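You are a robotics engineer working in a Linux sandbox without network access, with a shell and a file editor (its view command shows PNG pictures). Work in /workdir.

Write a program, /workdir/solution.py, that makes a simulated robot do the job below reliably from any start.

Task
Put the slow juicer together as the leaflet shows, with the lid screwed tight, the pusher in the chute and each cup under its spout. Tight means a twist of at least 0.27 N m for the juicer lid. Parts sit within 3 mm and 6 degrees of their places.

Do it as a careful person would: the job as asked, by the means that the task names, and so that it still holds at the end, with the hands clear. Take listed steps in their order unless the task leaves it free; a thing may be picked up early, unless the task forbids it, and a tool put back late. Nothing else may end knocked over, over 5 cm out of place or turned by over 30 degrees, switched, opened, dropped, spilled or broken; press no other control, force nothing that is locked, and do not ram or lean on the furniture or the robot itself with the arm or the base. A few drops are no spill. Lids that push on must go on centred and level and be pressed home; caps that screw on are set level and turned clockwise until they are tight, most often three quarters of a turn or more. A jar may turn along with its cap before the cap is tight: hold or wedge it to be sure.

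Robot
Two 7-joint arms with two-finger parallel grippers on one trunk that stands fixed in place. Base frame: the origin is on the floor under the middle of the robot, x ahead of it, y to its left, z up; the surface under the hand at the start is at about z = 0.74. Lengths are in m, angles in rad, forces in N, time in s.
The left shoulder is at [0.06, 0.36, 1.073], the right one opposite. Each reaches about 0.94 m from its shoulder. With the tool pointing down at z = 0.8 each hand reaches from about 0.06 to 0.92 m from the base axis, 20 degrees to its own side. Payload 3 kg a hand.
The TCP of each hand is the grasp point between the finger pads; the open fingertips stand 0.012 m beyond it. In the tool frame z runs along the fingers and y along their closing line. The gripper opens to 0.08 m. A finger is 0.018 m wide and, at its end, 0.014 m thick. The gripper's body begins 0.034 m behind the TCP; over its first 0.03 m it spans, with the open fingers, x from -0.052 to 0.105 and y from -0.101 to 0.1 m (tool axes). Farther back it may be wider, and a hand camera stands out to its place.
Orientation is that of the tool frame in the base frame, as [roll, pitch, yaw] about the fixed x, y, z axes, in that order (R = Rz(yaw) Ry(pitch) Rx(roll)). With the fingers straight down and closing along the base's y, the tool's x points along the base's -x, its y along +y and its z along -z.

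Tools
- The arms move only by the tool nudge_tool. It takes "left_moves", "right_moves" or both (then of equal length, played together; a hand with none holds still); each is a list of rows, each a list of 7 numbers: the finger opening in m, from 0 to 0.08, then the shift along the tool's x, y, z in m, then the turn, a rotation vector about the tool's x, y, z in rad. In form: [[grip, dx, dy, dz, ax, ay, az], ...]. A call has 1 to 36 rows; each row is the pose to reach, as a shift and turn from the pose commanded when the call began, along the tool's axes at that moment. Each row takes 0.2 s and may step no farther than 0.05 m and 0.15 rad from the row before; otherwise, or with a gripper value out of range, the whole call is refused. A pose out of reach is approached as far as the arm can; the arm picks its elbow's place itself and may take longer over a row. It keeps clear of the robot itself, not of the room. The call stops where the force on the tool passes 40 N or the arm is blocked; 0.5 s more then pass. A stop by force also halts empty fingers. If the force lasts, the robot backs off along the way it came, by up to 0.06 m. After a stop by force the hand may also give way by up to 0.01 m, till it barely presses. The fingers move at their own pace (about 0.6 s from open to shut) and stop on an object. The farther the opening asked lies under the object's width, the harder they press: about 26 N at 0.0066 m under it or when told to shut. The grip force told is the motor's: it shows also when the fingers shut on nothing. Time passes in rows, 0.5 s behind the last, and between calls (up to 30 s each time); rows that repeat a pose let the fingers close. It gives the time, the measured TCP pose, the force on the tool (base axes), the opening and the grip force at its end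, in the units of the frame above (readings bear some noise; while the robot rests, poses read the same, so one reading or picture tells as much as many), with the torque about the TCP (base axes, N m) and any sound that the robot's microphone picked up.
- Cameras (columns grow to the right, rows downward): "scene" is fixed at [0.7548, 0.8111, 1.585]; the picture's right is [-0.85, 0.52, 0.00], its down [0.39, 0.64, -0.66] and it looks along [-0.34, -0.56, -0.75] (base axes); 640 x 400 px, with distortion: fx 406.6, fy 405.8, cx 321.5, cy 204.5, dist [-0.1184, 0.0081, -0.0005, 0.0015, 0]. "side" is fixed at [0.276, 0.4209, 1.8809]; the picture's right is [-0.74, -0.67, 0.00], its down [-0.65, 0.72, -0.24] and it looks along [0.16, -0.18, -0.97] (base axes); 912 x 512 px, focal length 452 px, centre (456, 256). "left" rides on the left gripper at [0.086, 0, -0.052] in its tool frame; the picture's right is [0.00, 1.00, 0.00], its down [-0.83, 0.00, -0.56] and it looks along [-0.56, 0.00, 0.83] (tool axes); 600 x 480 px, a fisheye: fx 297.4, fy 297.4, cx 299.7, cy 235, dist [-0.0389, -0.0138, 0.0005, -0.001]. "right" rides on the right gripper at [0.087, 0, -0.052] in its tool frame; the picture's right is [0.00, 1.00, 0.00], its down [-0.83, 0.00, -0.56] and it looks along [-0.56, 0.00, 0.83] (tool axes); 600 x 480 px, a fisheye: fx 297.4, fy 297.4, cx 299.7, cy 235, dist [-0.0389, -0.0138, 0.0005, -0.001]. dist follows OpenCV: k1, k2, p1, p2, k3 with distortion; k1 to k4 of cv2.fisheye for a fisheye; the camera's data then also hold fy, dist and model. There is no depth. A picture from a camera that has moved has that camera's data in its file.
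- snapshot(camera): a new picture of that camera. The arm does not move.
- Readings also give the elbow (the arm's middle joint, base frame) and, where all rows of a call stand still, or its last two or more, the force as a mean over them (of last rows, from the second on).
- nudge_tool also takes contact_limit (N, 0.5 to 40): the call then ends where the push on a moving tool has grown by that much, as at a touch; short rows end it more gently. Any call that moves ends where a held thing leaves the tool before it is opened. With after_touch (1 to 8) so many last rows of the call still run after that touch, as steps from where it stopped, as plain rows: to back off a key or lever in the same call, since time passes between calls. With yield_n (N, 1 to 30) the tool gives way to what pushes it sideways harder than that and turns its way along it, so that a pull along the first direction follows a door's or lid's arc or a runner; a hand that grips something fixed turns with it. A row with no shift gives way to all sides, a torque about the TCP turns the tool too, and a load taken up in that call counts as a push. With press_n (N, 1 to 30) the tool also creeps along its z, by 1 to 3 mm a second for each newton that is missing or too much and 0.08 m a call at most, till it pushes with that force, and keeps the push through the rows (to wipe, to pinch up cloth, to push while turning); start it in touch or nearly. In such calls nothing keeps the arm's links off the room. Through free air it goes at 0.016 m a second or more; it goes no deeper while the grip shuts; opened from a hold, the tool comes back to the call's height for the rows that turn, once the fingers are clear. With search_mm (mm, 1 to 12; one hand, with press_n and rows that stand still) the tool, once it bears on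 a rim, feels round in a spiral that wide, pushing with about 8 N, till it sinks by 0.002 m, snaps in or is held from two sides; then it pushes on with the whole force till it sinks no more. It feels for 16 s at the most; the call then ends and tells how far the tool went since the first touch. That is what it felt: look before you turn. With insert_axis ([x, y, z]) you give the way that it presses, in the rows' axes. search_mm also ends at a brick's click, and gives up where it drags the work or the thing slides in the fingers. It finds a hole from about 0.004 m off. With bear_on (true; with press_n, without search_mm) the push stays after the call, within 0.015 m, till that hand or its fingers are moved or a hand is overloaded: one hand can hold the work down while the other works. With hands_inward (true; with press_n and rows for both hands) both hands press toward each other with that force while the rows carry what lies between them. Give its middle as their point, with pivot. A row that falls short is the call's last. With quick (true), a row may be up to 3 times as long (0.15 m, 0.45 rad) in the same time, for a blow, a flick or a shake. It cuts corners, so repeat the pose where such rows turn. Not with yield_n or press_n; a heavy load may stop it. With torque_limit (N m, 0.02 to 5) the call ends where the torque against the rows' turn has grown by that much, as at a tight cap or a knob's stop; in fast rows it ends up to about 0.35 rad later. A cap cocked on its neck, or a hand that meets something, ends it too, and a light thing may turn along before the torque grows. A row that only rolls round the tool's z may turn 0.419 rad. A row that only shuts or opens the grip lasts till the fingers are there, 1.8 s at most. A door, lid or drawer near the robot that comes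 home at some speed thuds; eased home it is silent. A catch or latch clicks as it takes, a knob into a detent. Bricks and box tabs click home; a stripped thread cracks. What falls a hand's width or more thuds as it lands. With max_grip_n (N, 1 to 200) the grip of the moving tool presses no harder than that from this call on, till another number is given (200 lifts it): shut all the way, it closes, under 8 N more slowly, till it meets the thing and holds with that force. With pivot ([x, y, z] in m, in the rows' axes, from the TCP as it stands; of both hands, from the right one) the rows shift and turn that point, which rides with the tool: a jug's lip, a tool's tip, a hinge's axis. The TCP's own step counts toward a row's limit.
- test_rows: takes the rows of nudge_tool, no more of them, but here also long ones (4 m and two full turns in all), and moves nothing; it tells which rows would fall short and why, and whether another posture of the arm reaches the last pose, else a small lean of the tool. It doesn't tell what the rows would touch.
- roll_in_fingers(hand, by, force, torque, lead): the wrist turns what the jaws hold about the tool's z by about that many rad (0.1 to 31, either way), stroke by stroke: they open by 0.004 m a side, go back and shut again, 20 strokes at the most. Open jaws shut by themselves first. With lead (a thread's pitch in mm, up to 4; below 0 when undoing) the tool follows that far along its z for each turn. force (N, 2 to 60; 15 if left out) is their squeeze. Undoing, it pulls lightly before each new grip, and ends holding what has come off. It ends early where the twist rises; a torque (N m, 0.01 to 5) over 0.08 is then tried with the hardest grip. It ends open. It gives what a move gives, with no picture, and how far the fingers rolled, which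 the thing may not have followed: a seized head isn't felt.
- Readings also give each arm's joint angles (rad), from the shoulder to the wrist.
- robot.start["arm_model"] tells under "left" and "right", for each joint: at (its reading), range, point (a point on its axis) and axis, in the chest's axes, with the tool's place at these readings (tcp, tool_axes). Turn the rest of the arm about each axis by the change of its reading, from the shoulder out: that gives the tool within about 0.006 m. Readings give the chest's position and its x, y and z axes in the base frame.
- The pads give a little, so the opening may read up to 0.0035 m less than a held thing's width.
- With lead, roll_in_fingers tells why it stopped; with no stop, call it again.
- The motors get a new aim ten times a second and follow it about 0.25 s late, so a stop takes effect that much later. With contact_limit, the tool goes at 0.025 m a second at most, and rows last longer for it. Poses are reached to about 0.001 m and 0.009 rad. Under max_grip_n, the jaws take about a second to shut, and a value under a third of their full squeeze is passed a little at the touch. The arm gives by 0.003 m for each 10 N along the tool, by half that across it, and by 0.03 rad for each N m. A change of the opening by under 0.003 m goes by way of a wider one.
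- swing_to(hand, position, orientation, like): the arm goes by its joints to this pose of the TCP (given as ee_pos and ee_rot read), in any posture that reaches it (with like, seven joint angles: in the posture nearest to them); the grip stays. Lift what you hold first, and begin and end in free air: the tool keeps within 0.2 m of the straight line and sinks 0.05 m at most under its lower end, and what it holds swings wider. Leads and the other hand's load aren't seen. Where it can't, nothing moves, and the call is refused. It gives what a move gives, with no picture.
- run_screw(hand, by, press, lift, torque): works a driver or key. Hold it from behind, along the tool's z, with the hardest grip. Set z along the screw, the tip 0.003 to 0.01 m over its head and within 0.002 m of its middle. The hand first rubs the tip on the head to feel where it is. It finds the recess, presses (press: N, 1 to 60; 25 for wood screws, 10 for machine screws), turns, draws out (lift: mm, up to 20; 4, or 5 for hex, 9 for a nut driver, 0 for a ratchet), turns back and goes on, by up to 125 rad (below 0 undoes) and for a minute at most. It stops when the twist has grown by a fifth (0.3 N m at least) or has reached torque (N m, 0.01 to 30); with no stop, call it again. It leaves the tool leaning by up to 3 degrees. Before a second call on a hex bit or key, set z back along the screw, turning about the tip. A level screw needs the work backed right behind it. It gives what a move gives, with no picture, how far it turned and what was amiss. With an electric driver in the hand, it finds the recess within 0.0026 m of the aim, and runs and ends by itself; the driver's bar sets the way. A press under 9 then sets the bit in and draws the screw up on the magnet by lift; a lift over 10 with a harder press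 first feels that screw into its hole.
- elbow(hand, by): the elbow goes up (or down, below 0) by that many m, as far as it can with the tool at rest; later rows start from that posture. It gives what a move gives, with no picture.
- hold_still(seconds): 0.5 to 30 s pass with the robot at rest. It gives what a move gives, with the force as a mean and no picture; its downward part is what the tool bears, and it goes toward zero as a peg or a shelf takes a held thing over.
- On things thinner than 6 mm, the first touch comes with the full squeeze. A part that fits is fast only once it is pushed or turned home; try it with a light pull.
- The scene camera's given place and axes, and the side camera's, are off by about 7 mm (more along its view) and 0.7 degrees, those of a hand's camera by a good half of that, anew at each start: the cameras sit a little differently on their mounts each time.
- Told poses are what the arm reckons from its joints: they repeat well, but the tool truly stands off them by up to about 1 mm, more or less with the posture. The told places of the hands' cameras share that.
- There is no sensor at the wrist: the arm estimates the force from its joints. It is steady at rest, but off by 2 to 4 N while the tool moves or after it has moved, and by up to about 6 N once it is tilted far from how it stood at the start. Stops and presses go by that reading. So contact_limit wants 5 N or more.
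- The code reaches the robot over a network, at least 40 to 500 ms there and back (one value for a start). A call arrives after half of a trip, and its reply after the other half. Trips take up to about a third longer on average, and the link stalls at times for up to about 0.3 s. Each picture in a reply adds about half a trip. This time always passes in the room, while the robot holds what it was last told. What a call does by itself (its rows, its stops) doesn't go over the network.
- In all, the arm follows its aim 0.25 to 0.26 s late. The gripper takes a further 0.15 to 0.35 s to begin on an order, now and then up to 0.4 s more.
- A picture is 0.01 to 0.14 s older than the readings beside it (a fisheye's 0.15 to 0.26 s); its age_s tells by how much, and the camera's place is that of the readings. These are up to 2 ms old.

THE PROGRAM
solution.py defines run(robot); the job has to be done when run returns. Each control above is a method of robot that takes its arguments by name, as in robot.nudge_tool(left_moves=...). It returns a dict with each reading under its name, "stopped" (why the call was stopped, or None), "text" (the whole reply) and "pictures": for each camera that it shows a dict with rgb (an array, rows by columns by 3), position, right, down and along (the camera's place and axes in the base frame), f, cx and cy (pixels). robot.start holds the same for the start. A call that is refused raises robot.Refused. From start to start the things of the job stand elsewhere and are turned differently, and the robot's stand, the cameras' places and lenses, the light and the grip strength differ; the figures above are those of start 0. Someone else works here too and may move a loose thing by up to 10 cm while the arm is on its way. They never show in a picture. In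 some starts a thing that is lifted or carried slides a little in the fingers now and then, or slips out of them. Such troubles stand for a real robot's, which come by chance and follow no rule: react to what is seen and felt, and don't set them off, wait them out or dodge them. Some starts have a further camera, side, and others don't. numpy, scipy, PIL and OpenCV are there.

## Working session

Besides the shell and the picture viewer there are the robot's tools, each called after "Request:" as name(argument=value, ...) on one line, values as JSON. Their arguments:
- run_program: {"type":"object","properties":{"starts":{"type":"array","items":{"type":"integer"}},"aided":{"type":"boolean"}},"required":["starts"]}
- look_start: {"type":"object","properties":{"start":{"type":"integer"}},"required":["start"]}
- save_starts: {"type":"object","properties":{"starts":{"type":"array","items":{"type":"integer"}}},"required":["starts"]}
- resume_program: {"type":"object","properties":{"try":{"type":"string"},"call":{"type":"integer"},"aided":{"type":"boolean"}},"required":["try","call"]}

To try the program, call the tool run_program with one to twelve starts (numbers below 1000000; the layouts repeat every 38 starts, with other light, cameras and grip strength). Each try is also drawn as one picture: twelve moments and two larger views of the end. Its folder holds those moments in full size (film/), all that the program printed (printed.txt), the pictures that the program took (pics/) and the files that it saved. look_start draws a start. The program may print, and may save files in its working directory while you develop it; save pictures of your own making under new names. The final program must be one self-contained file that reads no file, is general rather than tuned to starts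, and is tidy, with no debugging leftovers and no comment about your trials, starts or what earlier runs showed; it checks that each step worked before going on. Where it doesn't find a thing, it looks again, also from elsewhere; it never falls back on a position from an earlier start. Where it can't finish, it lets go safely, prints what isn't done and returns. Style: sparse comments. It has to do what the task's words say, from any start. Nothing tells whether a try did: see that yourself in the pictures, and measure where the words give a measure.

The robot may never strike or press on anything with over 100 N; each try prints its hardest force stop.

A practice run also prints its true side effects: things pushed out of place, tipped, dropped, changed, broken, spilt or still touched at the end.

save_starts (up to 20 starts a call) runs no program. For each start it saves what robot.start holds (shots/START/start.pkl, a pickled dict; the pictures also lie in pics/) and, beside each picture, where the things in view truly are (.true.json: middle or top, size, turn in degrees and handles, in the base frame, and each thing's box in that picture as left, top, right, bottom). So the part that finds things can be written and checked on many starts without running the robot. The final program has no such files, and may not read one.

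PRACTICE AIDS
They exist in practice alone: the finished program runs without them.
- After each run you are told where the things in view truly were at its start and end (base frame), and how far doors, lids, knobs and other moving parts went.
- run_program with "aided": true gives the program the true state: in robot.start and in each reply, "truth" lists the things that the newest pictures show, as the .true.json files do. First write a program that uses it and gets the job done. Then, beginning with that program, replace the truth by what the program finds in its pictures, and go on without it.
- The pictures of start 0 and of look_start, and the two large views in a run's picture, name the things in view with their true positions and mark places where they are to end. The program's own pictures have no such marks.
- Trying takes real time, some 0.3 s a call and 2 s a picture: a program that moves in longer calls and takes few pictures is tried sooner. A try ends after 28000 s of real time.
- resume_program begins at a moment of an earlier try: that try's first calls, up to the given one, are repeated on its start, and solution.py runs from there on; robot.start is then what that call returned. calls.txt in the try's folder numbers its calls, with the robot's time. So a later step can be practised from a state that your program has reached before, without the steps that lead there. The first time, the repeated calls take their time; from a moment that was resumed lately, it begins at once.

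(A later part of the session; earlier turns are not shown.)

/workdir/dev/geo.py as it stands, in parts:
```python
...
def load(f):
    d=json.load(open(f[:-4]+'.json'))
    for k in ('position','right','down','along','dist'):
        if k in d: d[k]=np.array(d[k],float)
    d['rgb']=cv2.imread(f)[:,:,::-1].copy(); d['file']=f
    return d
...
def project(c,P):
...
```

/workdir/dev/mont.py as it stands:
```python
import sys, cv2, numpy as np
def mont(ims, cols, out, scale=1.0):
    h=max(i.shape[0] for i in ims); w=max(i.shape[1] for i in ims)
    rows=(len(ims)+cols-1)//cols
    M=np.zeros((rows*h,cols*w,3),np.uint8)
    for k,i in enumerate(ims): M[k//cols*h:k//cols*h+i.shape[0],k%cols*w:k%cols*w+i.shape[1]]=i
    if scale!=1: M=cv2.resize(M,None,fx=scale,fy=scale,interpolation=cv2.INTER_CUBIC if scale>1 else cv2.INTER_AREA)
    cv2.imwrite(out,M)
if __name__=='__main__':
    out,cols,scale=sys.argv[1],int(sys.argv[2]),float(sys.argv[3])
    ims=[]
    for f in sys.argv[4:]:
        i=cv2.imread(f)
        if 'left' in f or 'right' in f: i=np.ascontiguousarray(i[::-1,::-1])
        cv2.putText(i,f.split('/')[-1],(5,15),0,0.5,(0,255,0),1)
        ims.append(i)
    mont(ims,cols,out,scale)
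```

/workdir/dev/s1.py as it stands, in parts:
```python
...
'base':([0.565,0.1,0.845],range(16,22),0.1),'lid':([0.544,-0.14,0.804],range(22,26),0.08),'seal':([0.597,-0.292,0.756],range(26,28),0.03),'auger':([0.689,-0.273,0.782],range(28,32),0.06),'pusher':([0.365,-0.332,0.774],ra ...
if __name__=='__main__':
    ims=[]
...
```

View /workdir/v/a.png

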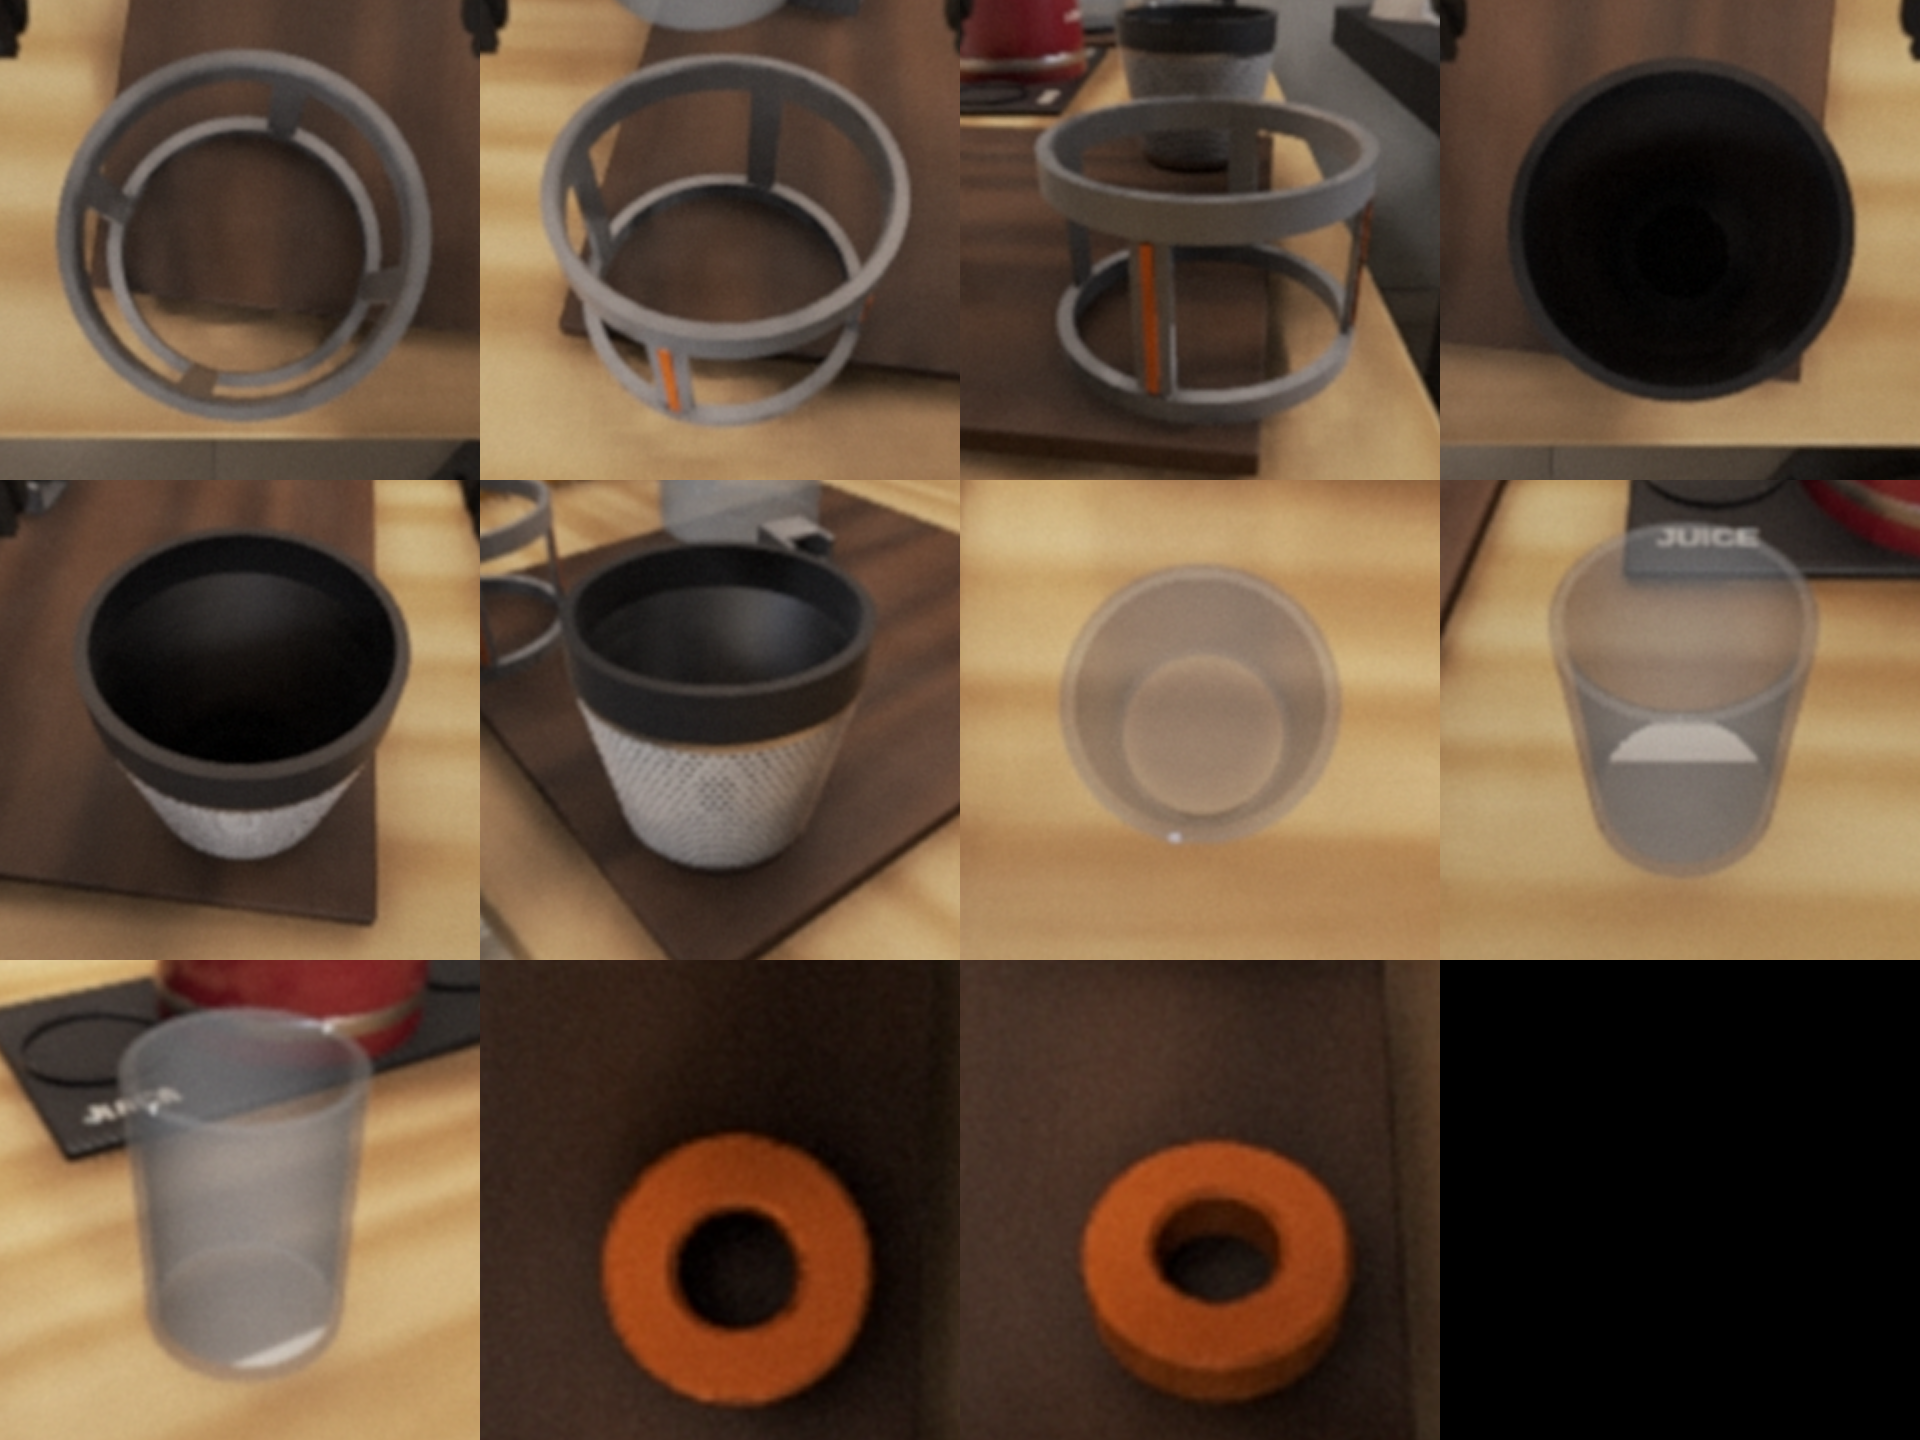

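View /workdir/v/b.png

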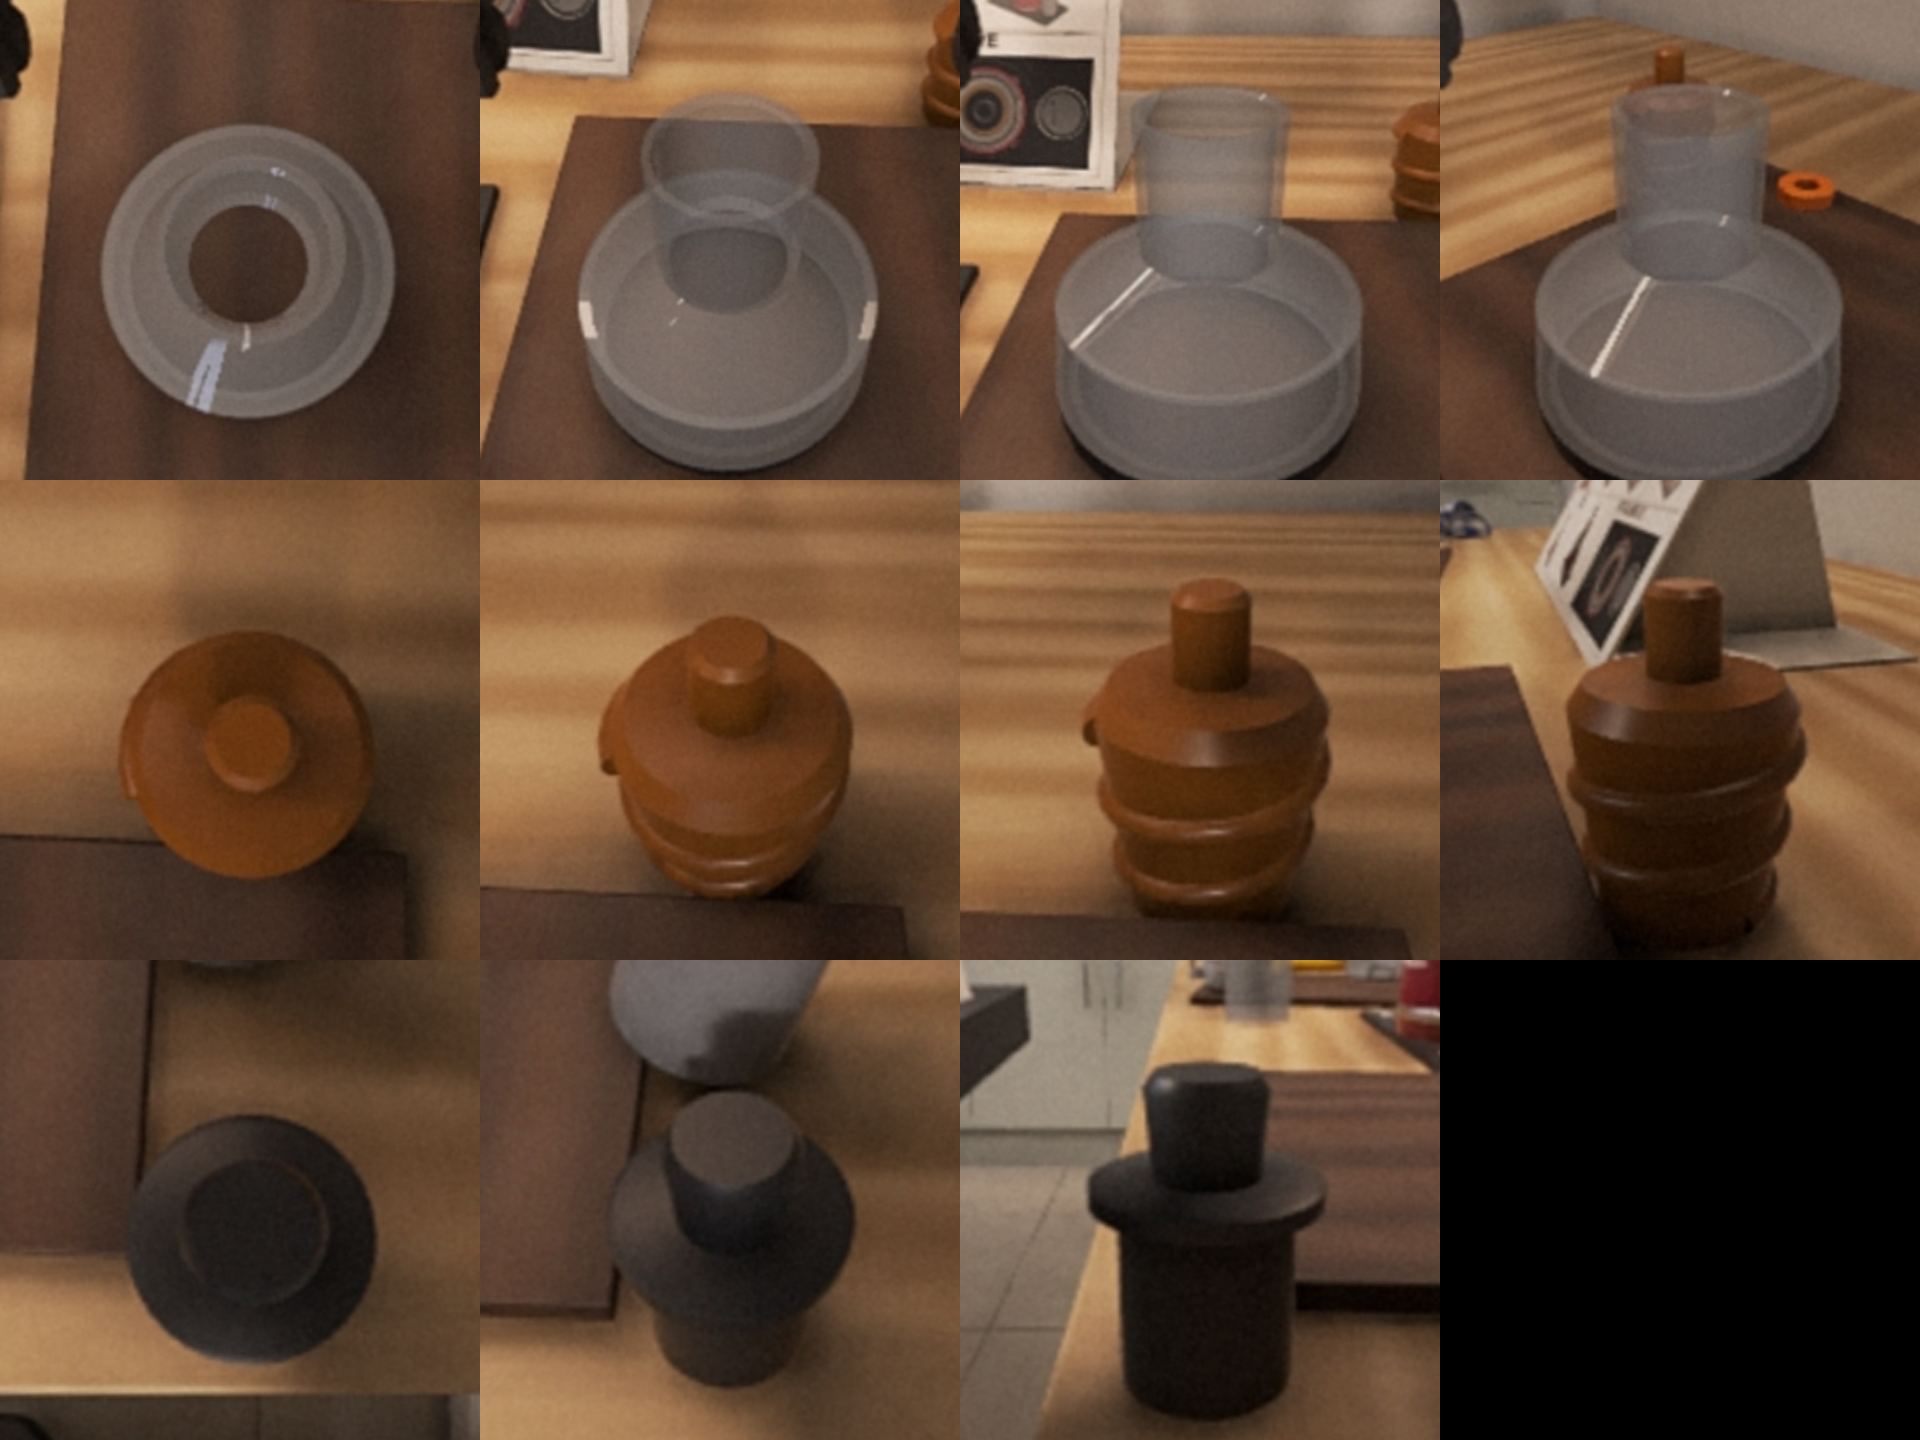

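```bash
cd /workdir; python3 dev/mont.py v/a.png 5 0.64 $(for i in 1 2 3 4 5 6 7 8 9 10; do echo shots/$i/pics/000_left.png shots/$i/pics/000_right.png; done);  python3 dev/mont.py v/b.png 4 0.52 $(for i in 4 5 6 7 8 9 10 11 12 13 14 15 16 17 18 19; do echo shots/$i/pics/000_side.png; done)
```

```text
(no output)
```

View /workdir/v/a.png

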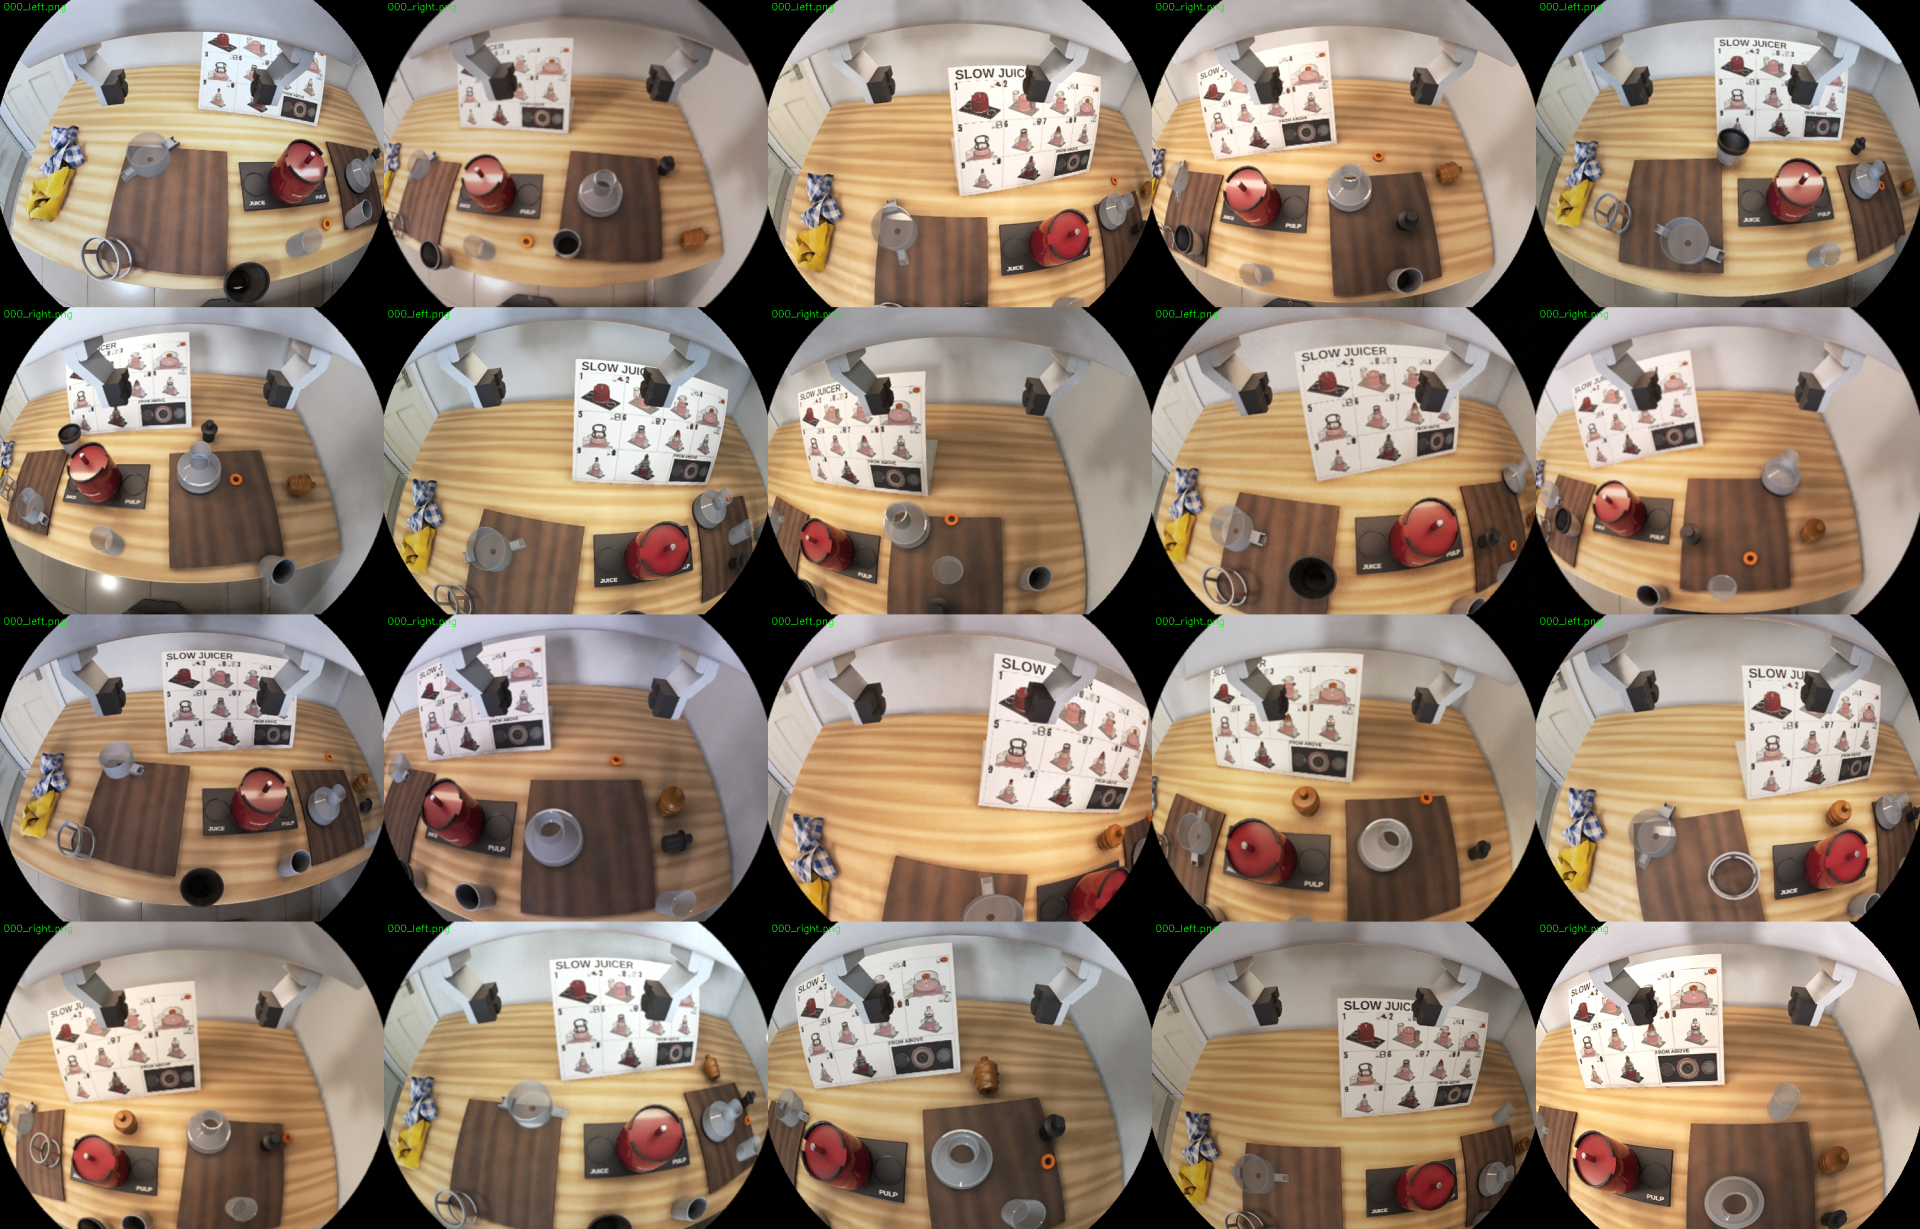

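View /workdir/v/b.png

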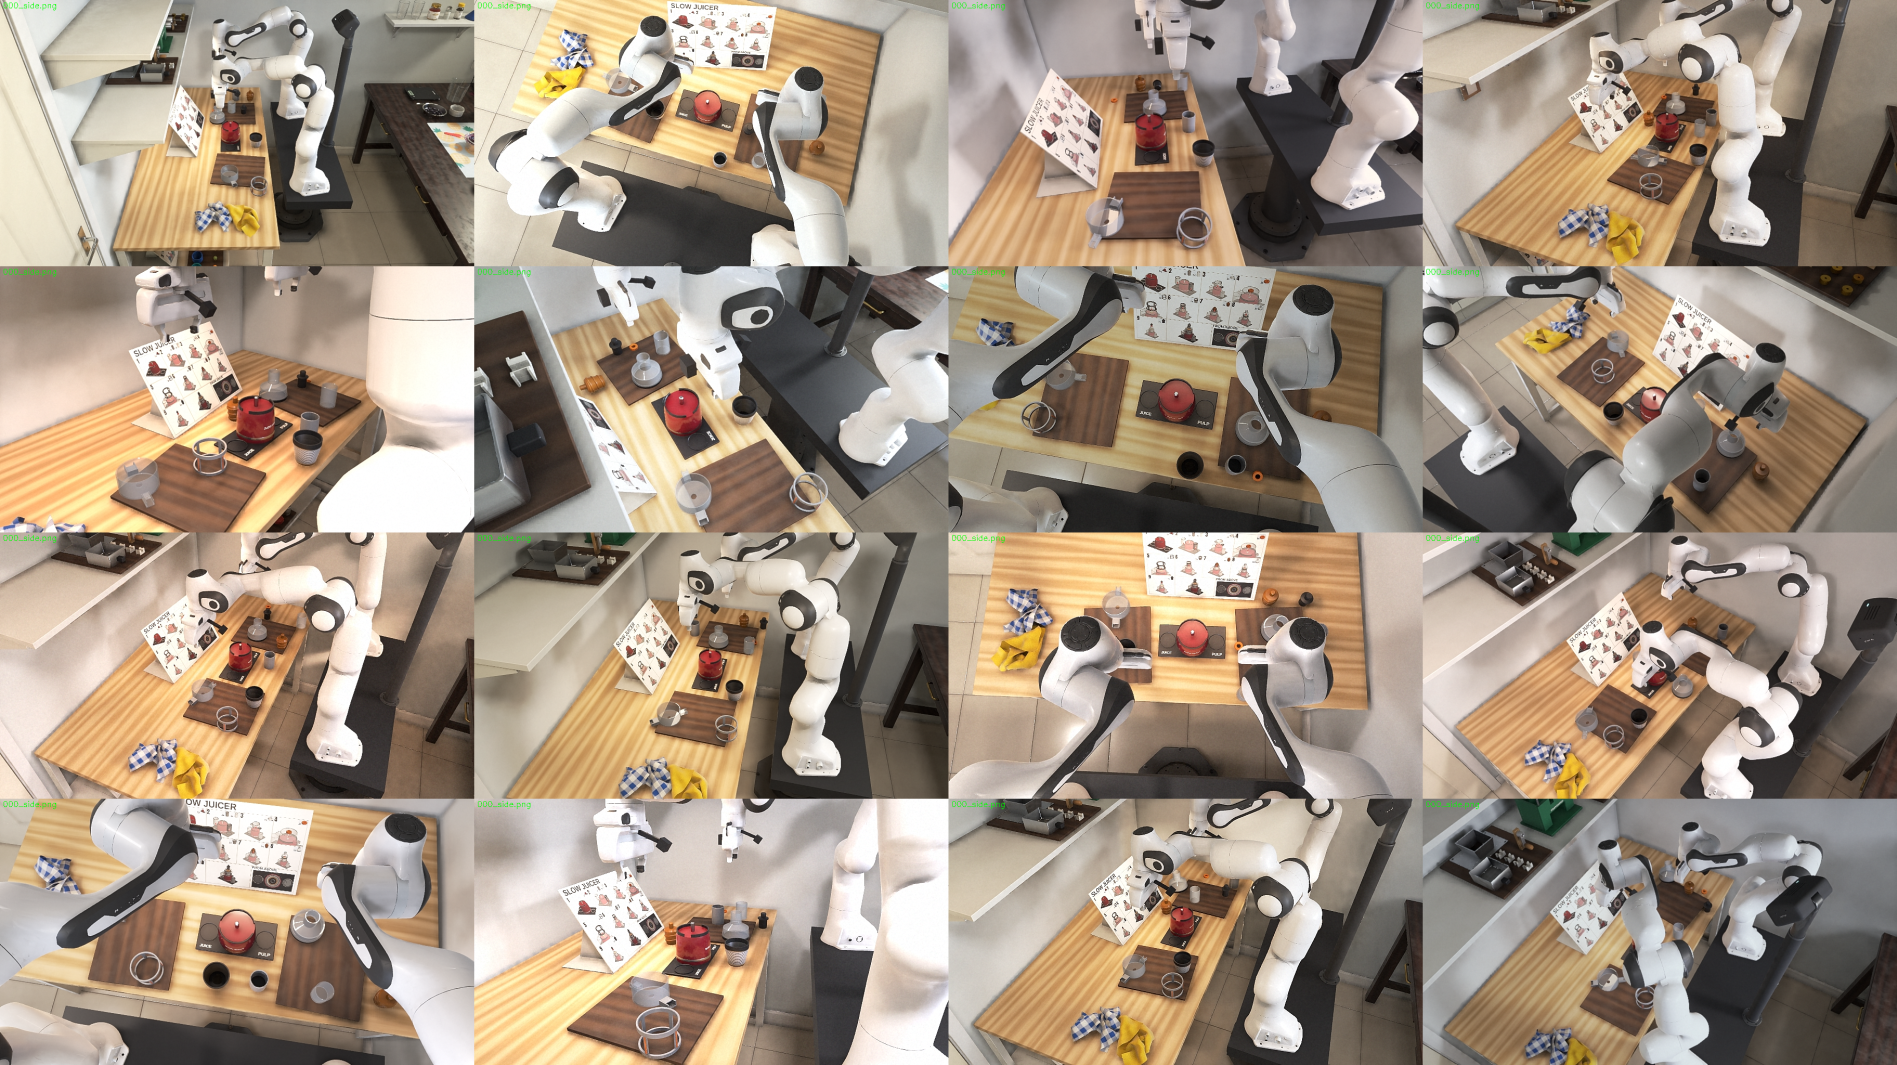

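```bash
cd /workdir; cat > dev/fit0.py <<'EOF'
import numpy as np, cv2
from scipy.spatial.transform import Rotation as Rot
from geo import *
def rotv(v): return Rot.from_rotvec(v).as_matrix()
def corrected(c,eye):
    R=np.array([c['right'],c['down'],c['along']]).T
    d=dict(c); d['position']=c['position']+R@eye[:3]
    d['right'],d['down'],d['along']=(R@rotv(eye[3:])).T
    return d
def prep(c):
    if 'g' in c: return
    im=np.log(cv2.GaussianBlur(c['rgb'].astype(np.float32),(0,0),0.7)+25)
    L=im.mean(2); A=im[...,0]-im[...,2]; B=im[...,0]+im[...,2]-2*im[...,1]
    f=np.dstack([L,A*1.0,B*0.5])
    c['g']=np.dstack([cv2.Scharr(f,-1,1,0)/32,cv2.Scharr(f,-1,0,1)/32])
def samp(img,uv):
    sh=uv.shape[:-1]; u=uv.reshape(-1,uv.shape[-2],2).astype(np.float32)
    return np.concatenate([cv2.remap(np.ascontiguousarray(img[...,k:k+3]),u[...,0],u[...,1],cv2.INTER_LINEAR) for k in (0,3)],-1).reshape(*sh,-1)
def generic_fit(x0,prior,fun,views,sigmas=(5,4,3,2,1.5,1.2,1,1),eps=None,verbose=False):
    """fun(x, i, sel) -> uv of points, uv of tangent points, sel"""
    x=x0.copy()
    for sg in sigmas:
        H=np.diag(1/prior**2); b=(x0-x)/prior**2; tot=[]
        for i,c in enumerate(views):
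            prep(c)
            uv,ut,sel,dep=fun(x,i,None)
            if len(uv)==0: continue
            t=ut-uv; t/=np.linalg.norm(t,axis=1)[:,None]; n=np.stack([-t[:,1],t[:,0]],1)
            s=np.linspace(-2.5*sg,2.5*sg,41)
            g=samp(c['g'],uv[:,None]+s[None,:,None]*n[:,None])
            gn=np.linalg.norm(g[...,:3]*n[:,None,:1]+g[...,3:]*n[:,None,1:],axis=-1)
            gt=np.linalg.norm(g[...,:3]*t[:,None,:1]+g[...,3:]*t[:,None,1:],axis=-1)
            pk=(gn[:,1:-1]>=gn[:,:-2])&(gn[:,1:-1]>gn[:,2:])
            e=np.maximum(gn-gt,0)[:,1:-1]*pk; s=s[1:-1]
            w=e**2/(e**2+0.015**2)*np.exp(-0.5*(s/sg)**2)
            W=w.sum(1); d=(w*s).sum(1)/(W+1e-9); W=W/(W+0.3)
            J=np.zeros((len(uv),len(x)))
            for k in dep:
                y=x.copy(); y[k]+=1e-5
                J[:,k]=((fun(y,i,sel)[0]-uv)*n).sum(1)/1e-5
            H+=J.T@(J*W[:,None])/4; b+=J.T@(W*d)/4; tot.append((W.mean(),np.sqrt((W*d*d).sum()/W.sum())))
        x+=np.linalg.solve(H,b)
        if verbose: print(sg,np.round(np.mean(tot,0),3))
    return x
EOF
cat > dev/cal1.py <<'EOF'
import sys; sys.path.insert(0,'dev')
from fit0 import *; from s1 import P,G; from mont import mont
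rims={'bowl':(0.05,0.803),'cage':(0.046,0.813),'sieve':(0.0405,0.827),'jcup':(0.028,0.818),'seal':(0.016,0.761),'lid':(0.0545,0.754)}
ph=np.linspace(0,2*np.pi,90,endpoint=False)
def axisview(c,ctr,z0,hw,h,k=5):
    a=np.array(ctr)-c['position']; a[2]=0; a/=np.linalg.norm(a); r=np.cross(a,[0,0,1])
    xs=np.arange(-hw*k,hw*k+1)/k/1000; zs=(h-np.arange(0,(h+20)*k+1)/k)/1000
    Q=np.array([ctr[0],ctr[1],z0])+xs[None,:,None]*r+zs[:,None,None]*np.array([0,0,1])
    uv=project(c,Q).astype(np.float32); im=cv2.remap(c['rgb'],uv[...,0],uv[...,1],cv2.INTER_CUBIC)
    im=(255*(im/255.)**0.65).astype(np.uint8)[:,:,::-1].copy(); o=im.copy()
    for x in range(-(hw//10)*10,hw+1,10): cv2.line(o,((x+hw)*k,0),((x+hw)*k,9999),(0,255,0) if x else (255,0,0),1); cv2.putText(im,str(x),((x+hw)*k,12),0,0.4,(0,0,255))
    for z in range(0,h+1,10): cv2.line(o,(0,(h-z)*k),(9999,(h-z)*k),(0,255,0),1); cv2.putText(im,str(z),(0,(h-z)*k),0,0.4,(0,0,255))
    return cv2.addWeighted(im,0.75,o,0.25,0)
if __name__=='__main__':
    eyes={}
    for side,names in (('left',['bowl','cage','sieve','jcup']),('right',['seal','lid','pusher'])):
        V=[];K=[]
        rims['pusher']=(0.024,0.786)
        for j,n in enumerate(names):
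            for i in G[n][1]: V.append(P[i]);K.append(j)
        def fun(x,i,sel):
            j=K[i]; n=names[j]; r,z=rims[n]; o=x[6+4*j:10+4*j]
            c=corrected(V[i],x[:6]); f=lambda p: project(c,np.stack([G[n][0][0]+o[0]+(r+o[3])*np.cos(p),G[n][0][1]+o[1]+(r+o[3])*np.sin(p),z+o[2]+0*p],1))
            return f(ph),f(ph+0.01),1,list(range(6))+list(range(6+4*j,10+4*j))
        pr=np.r_[[0.004]*3,[0.007]*3,np.tile([0.0003,0.0003,0.0002,0.0001],len(names))]
        if side=='right': pr[-2]=0.004
        x=generic_fit(np.zeros(len(pr)),pr,fun,V,(6,5,4,4,3,3,2,2,1.5,1.5,1,1,1),verbose=False)
        print(side,np.round(x[:6]*1000,2),np.round(x[6:].reshape(-1,4)*1000,2)); eyes[side]=x[:6]
    pickle.dump(eyes,open('dev/eyes003.pkl','wb'))
    C=lambda i: corrected(P[i],eyes['left' if 'left' in P[i]['file'] else 'right'])
    mont([axisview(C(24),G['lid'][0],0.751,62,125),axisview(C(31),G['auger'][0],0.74,40,100,6),axisview(C(34),G['pusher'][0],0.74,35,85,7)],3,'v/a.png')
    mont([axisview(C(9),G['cage'][0],0.751,55,90),axisview(C(12),G['sieve'][0],0.751,55,100),axisview(C(18),G['base'][0],0.74,75,160,4)],3,'v/b.png')
EOF
python3 dev/cal1.py
```

```text
left [ 0.2  -1.99 -3.93 -9.74  4.08  1.47] [[-0.01  0.05  0.29 -0.25]
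 [-0.78 -0.36  0.1   0.08]
 [-0.81  0.4  -0.2   0.06]
 [-0.68  0.23  0.23  0.09]]
right [  1.54  -2.2   -4.95 -28.15  -7.4   -3.64] [[ 0.29 -0.13  0.04 -0.03]
 [-0.29  0.2  -0.17 -0.03]
 [ 0.1   0.06  0.54 -0.03]]
```

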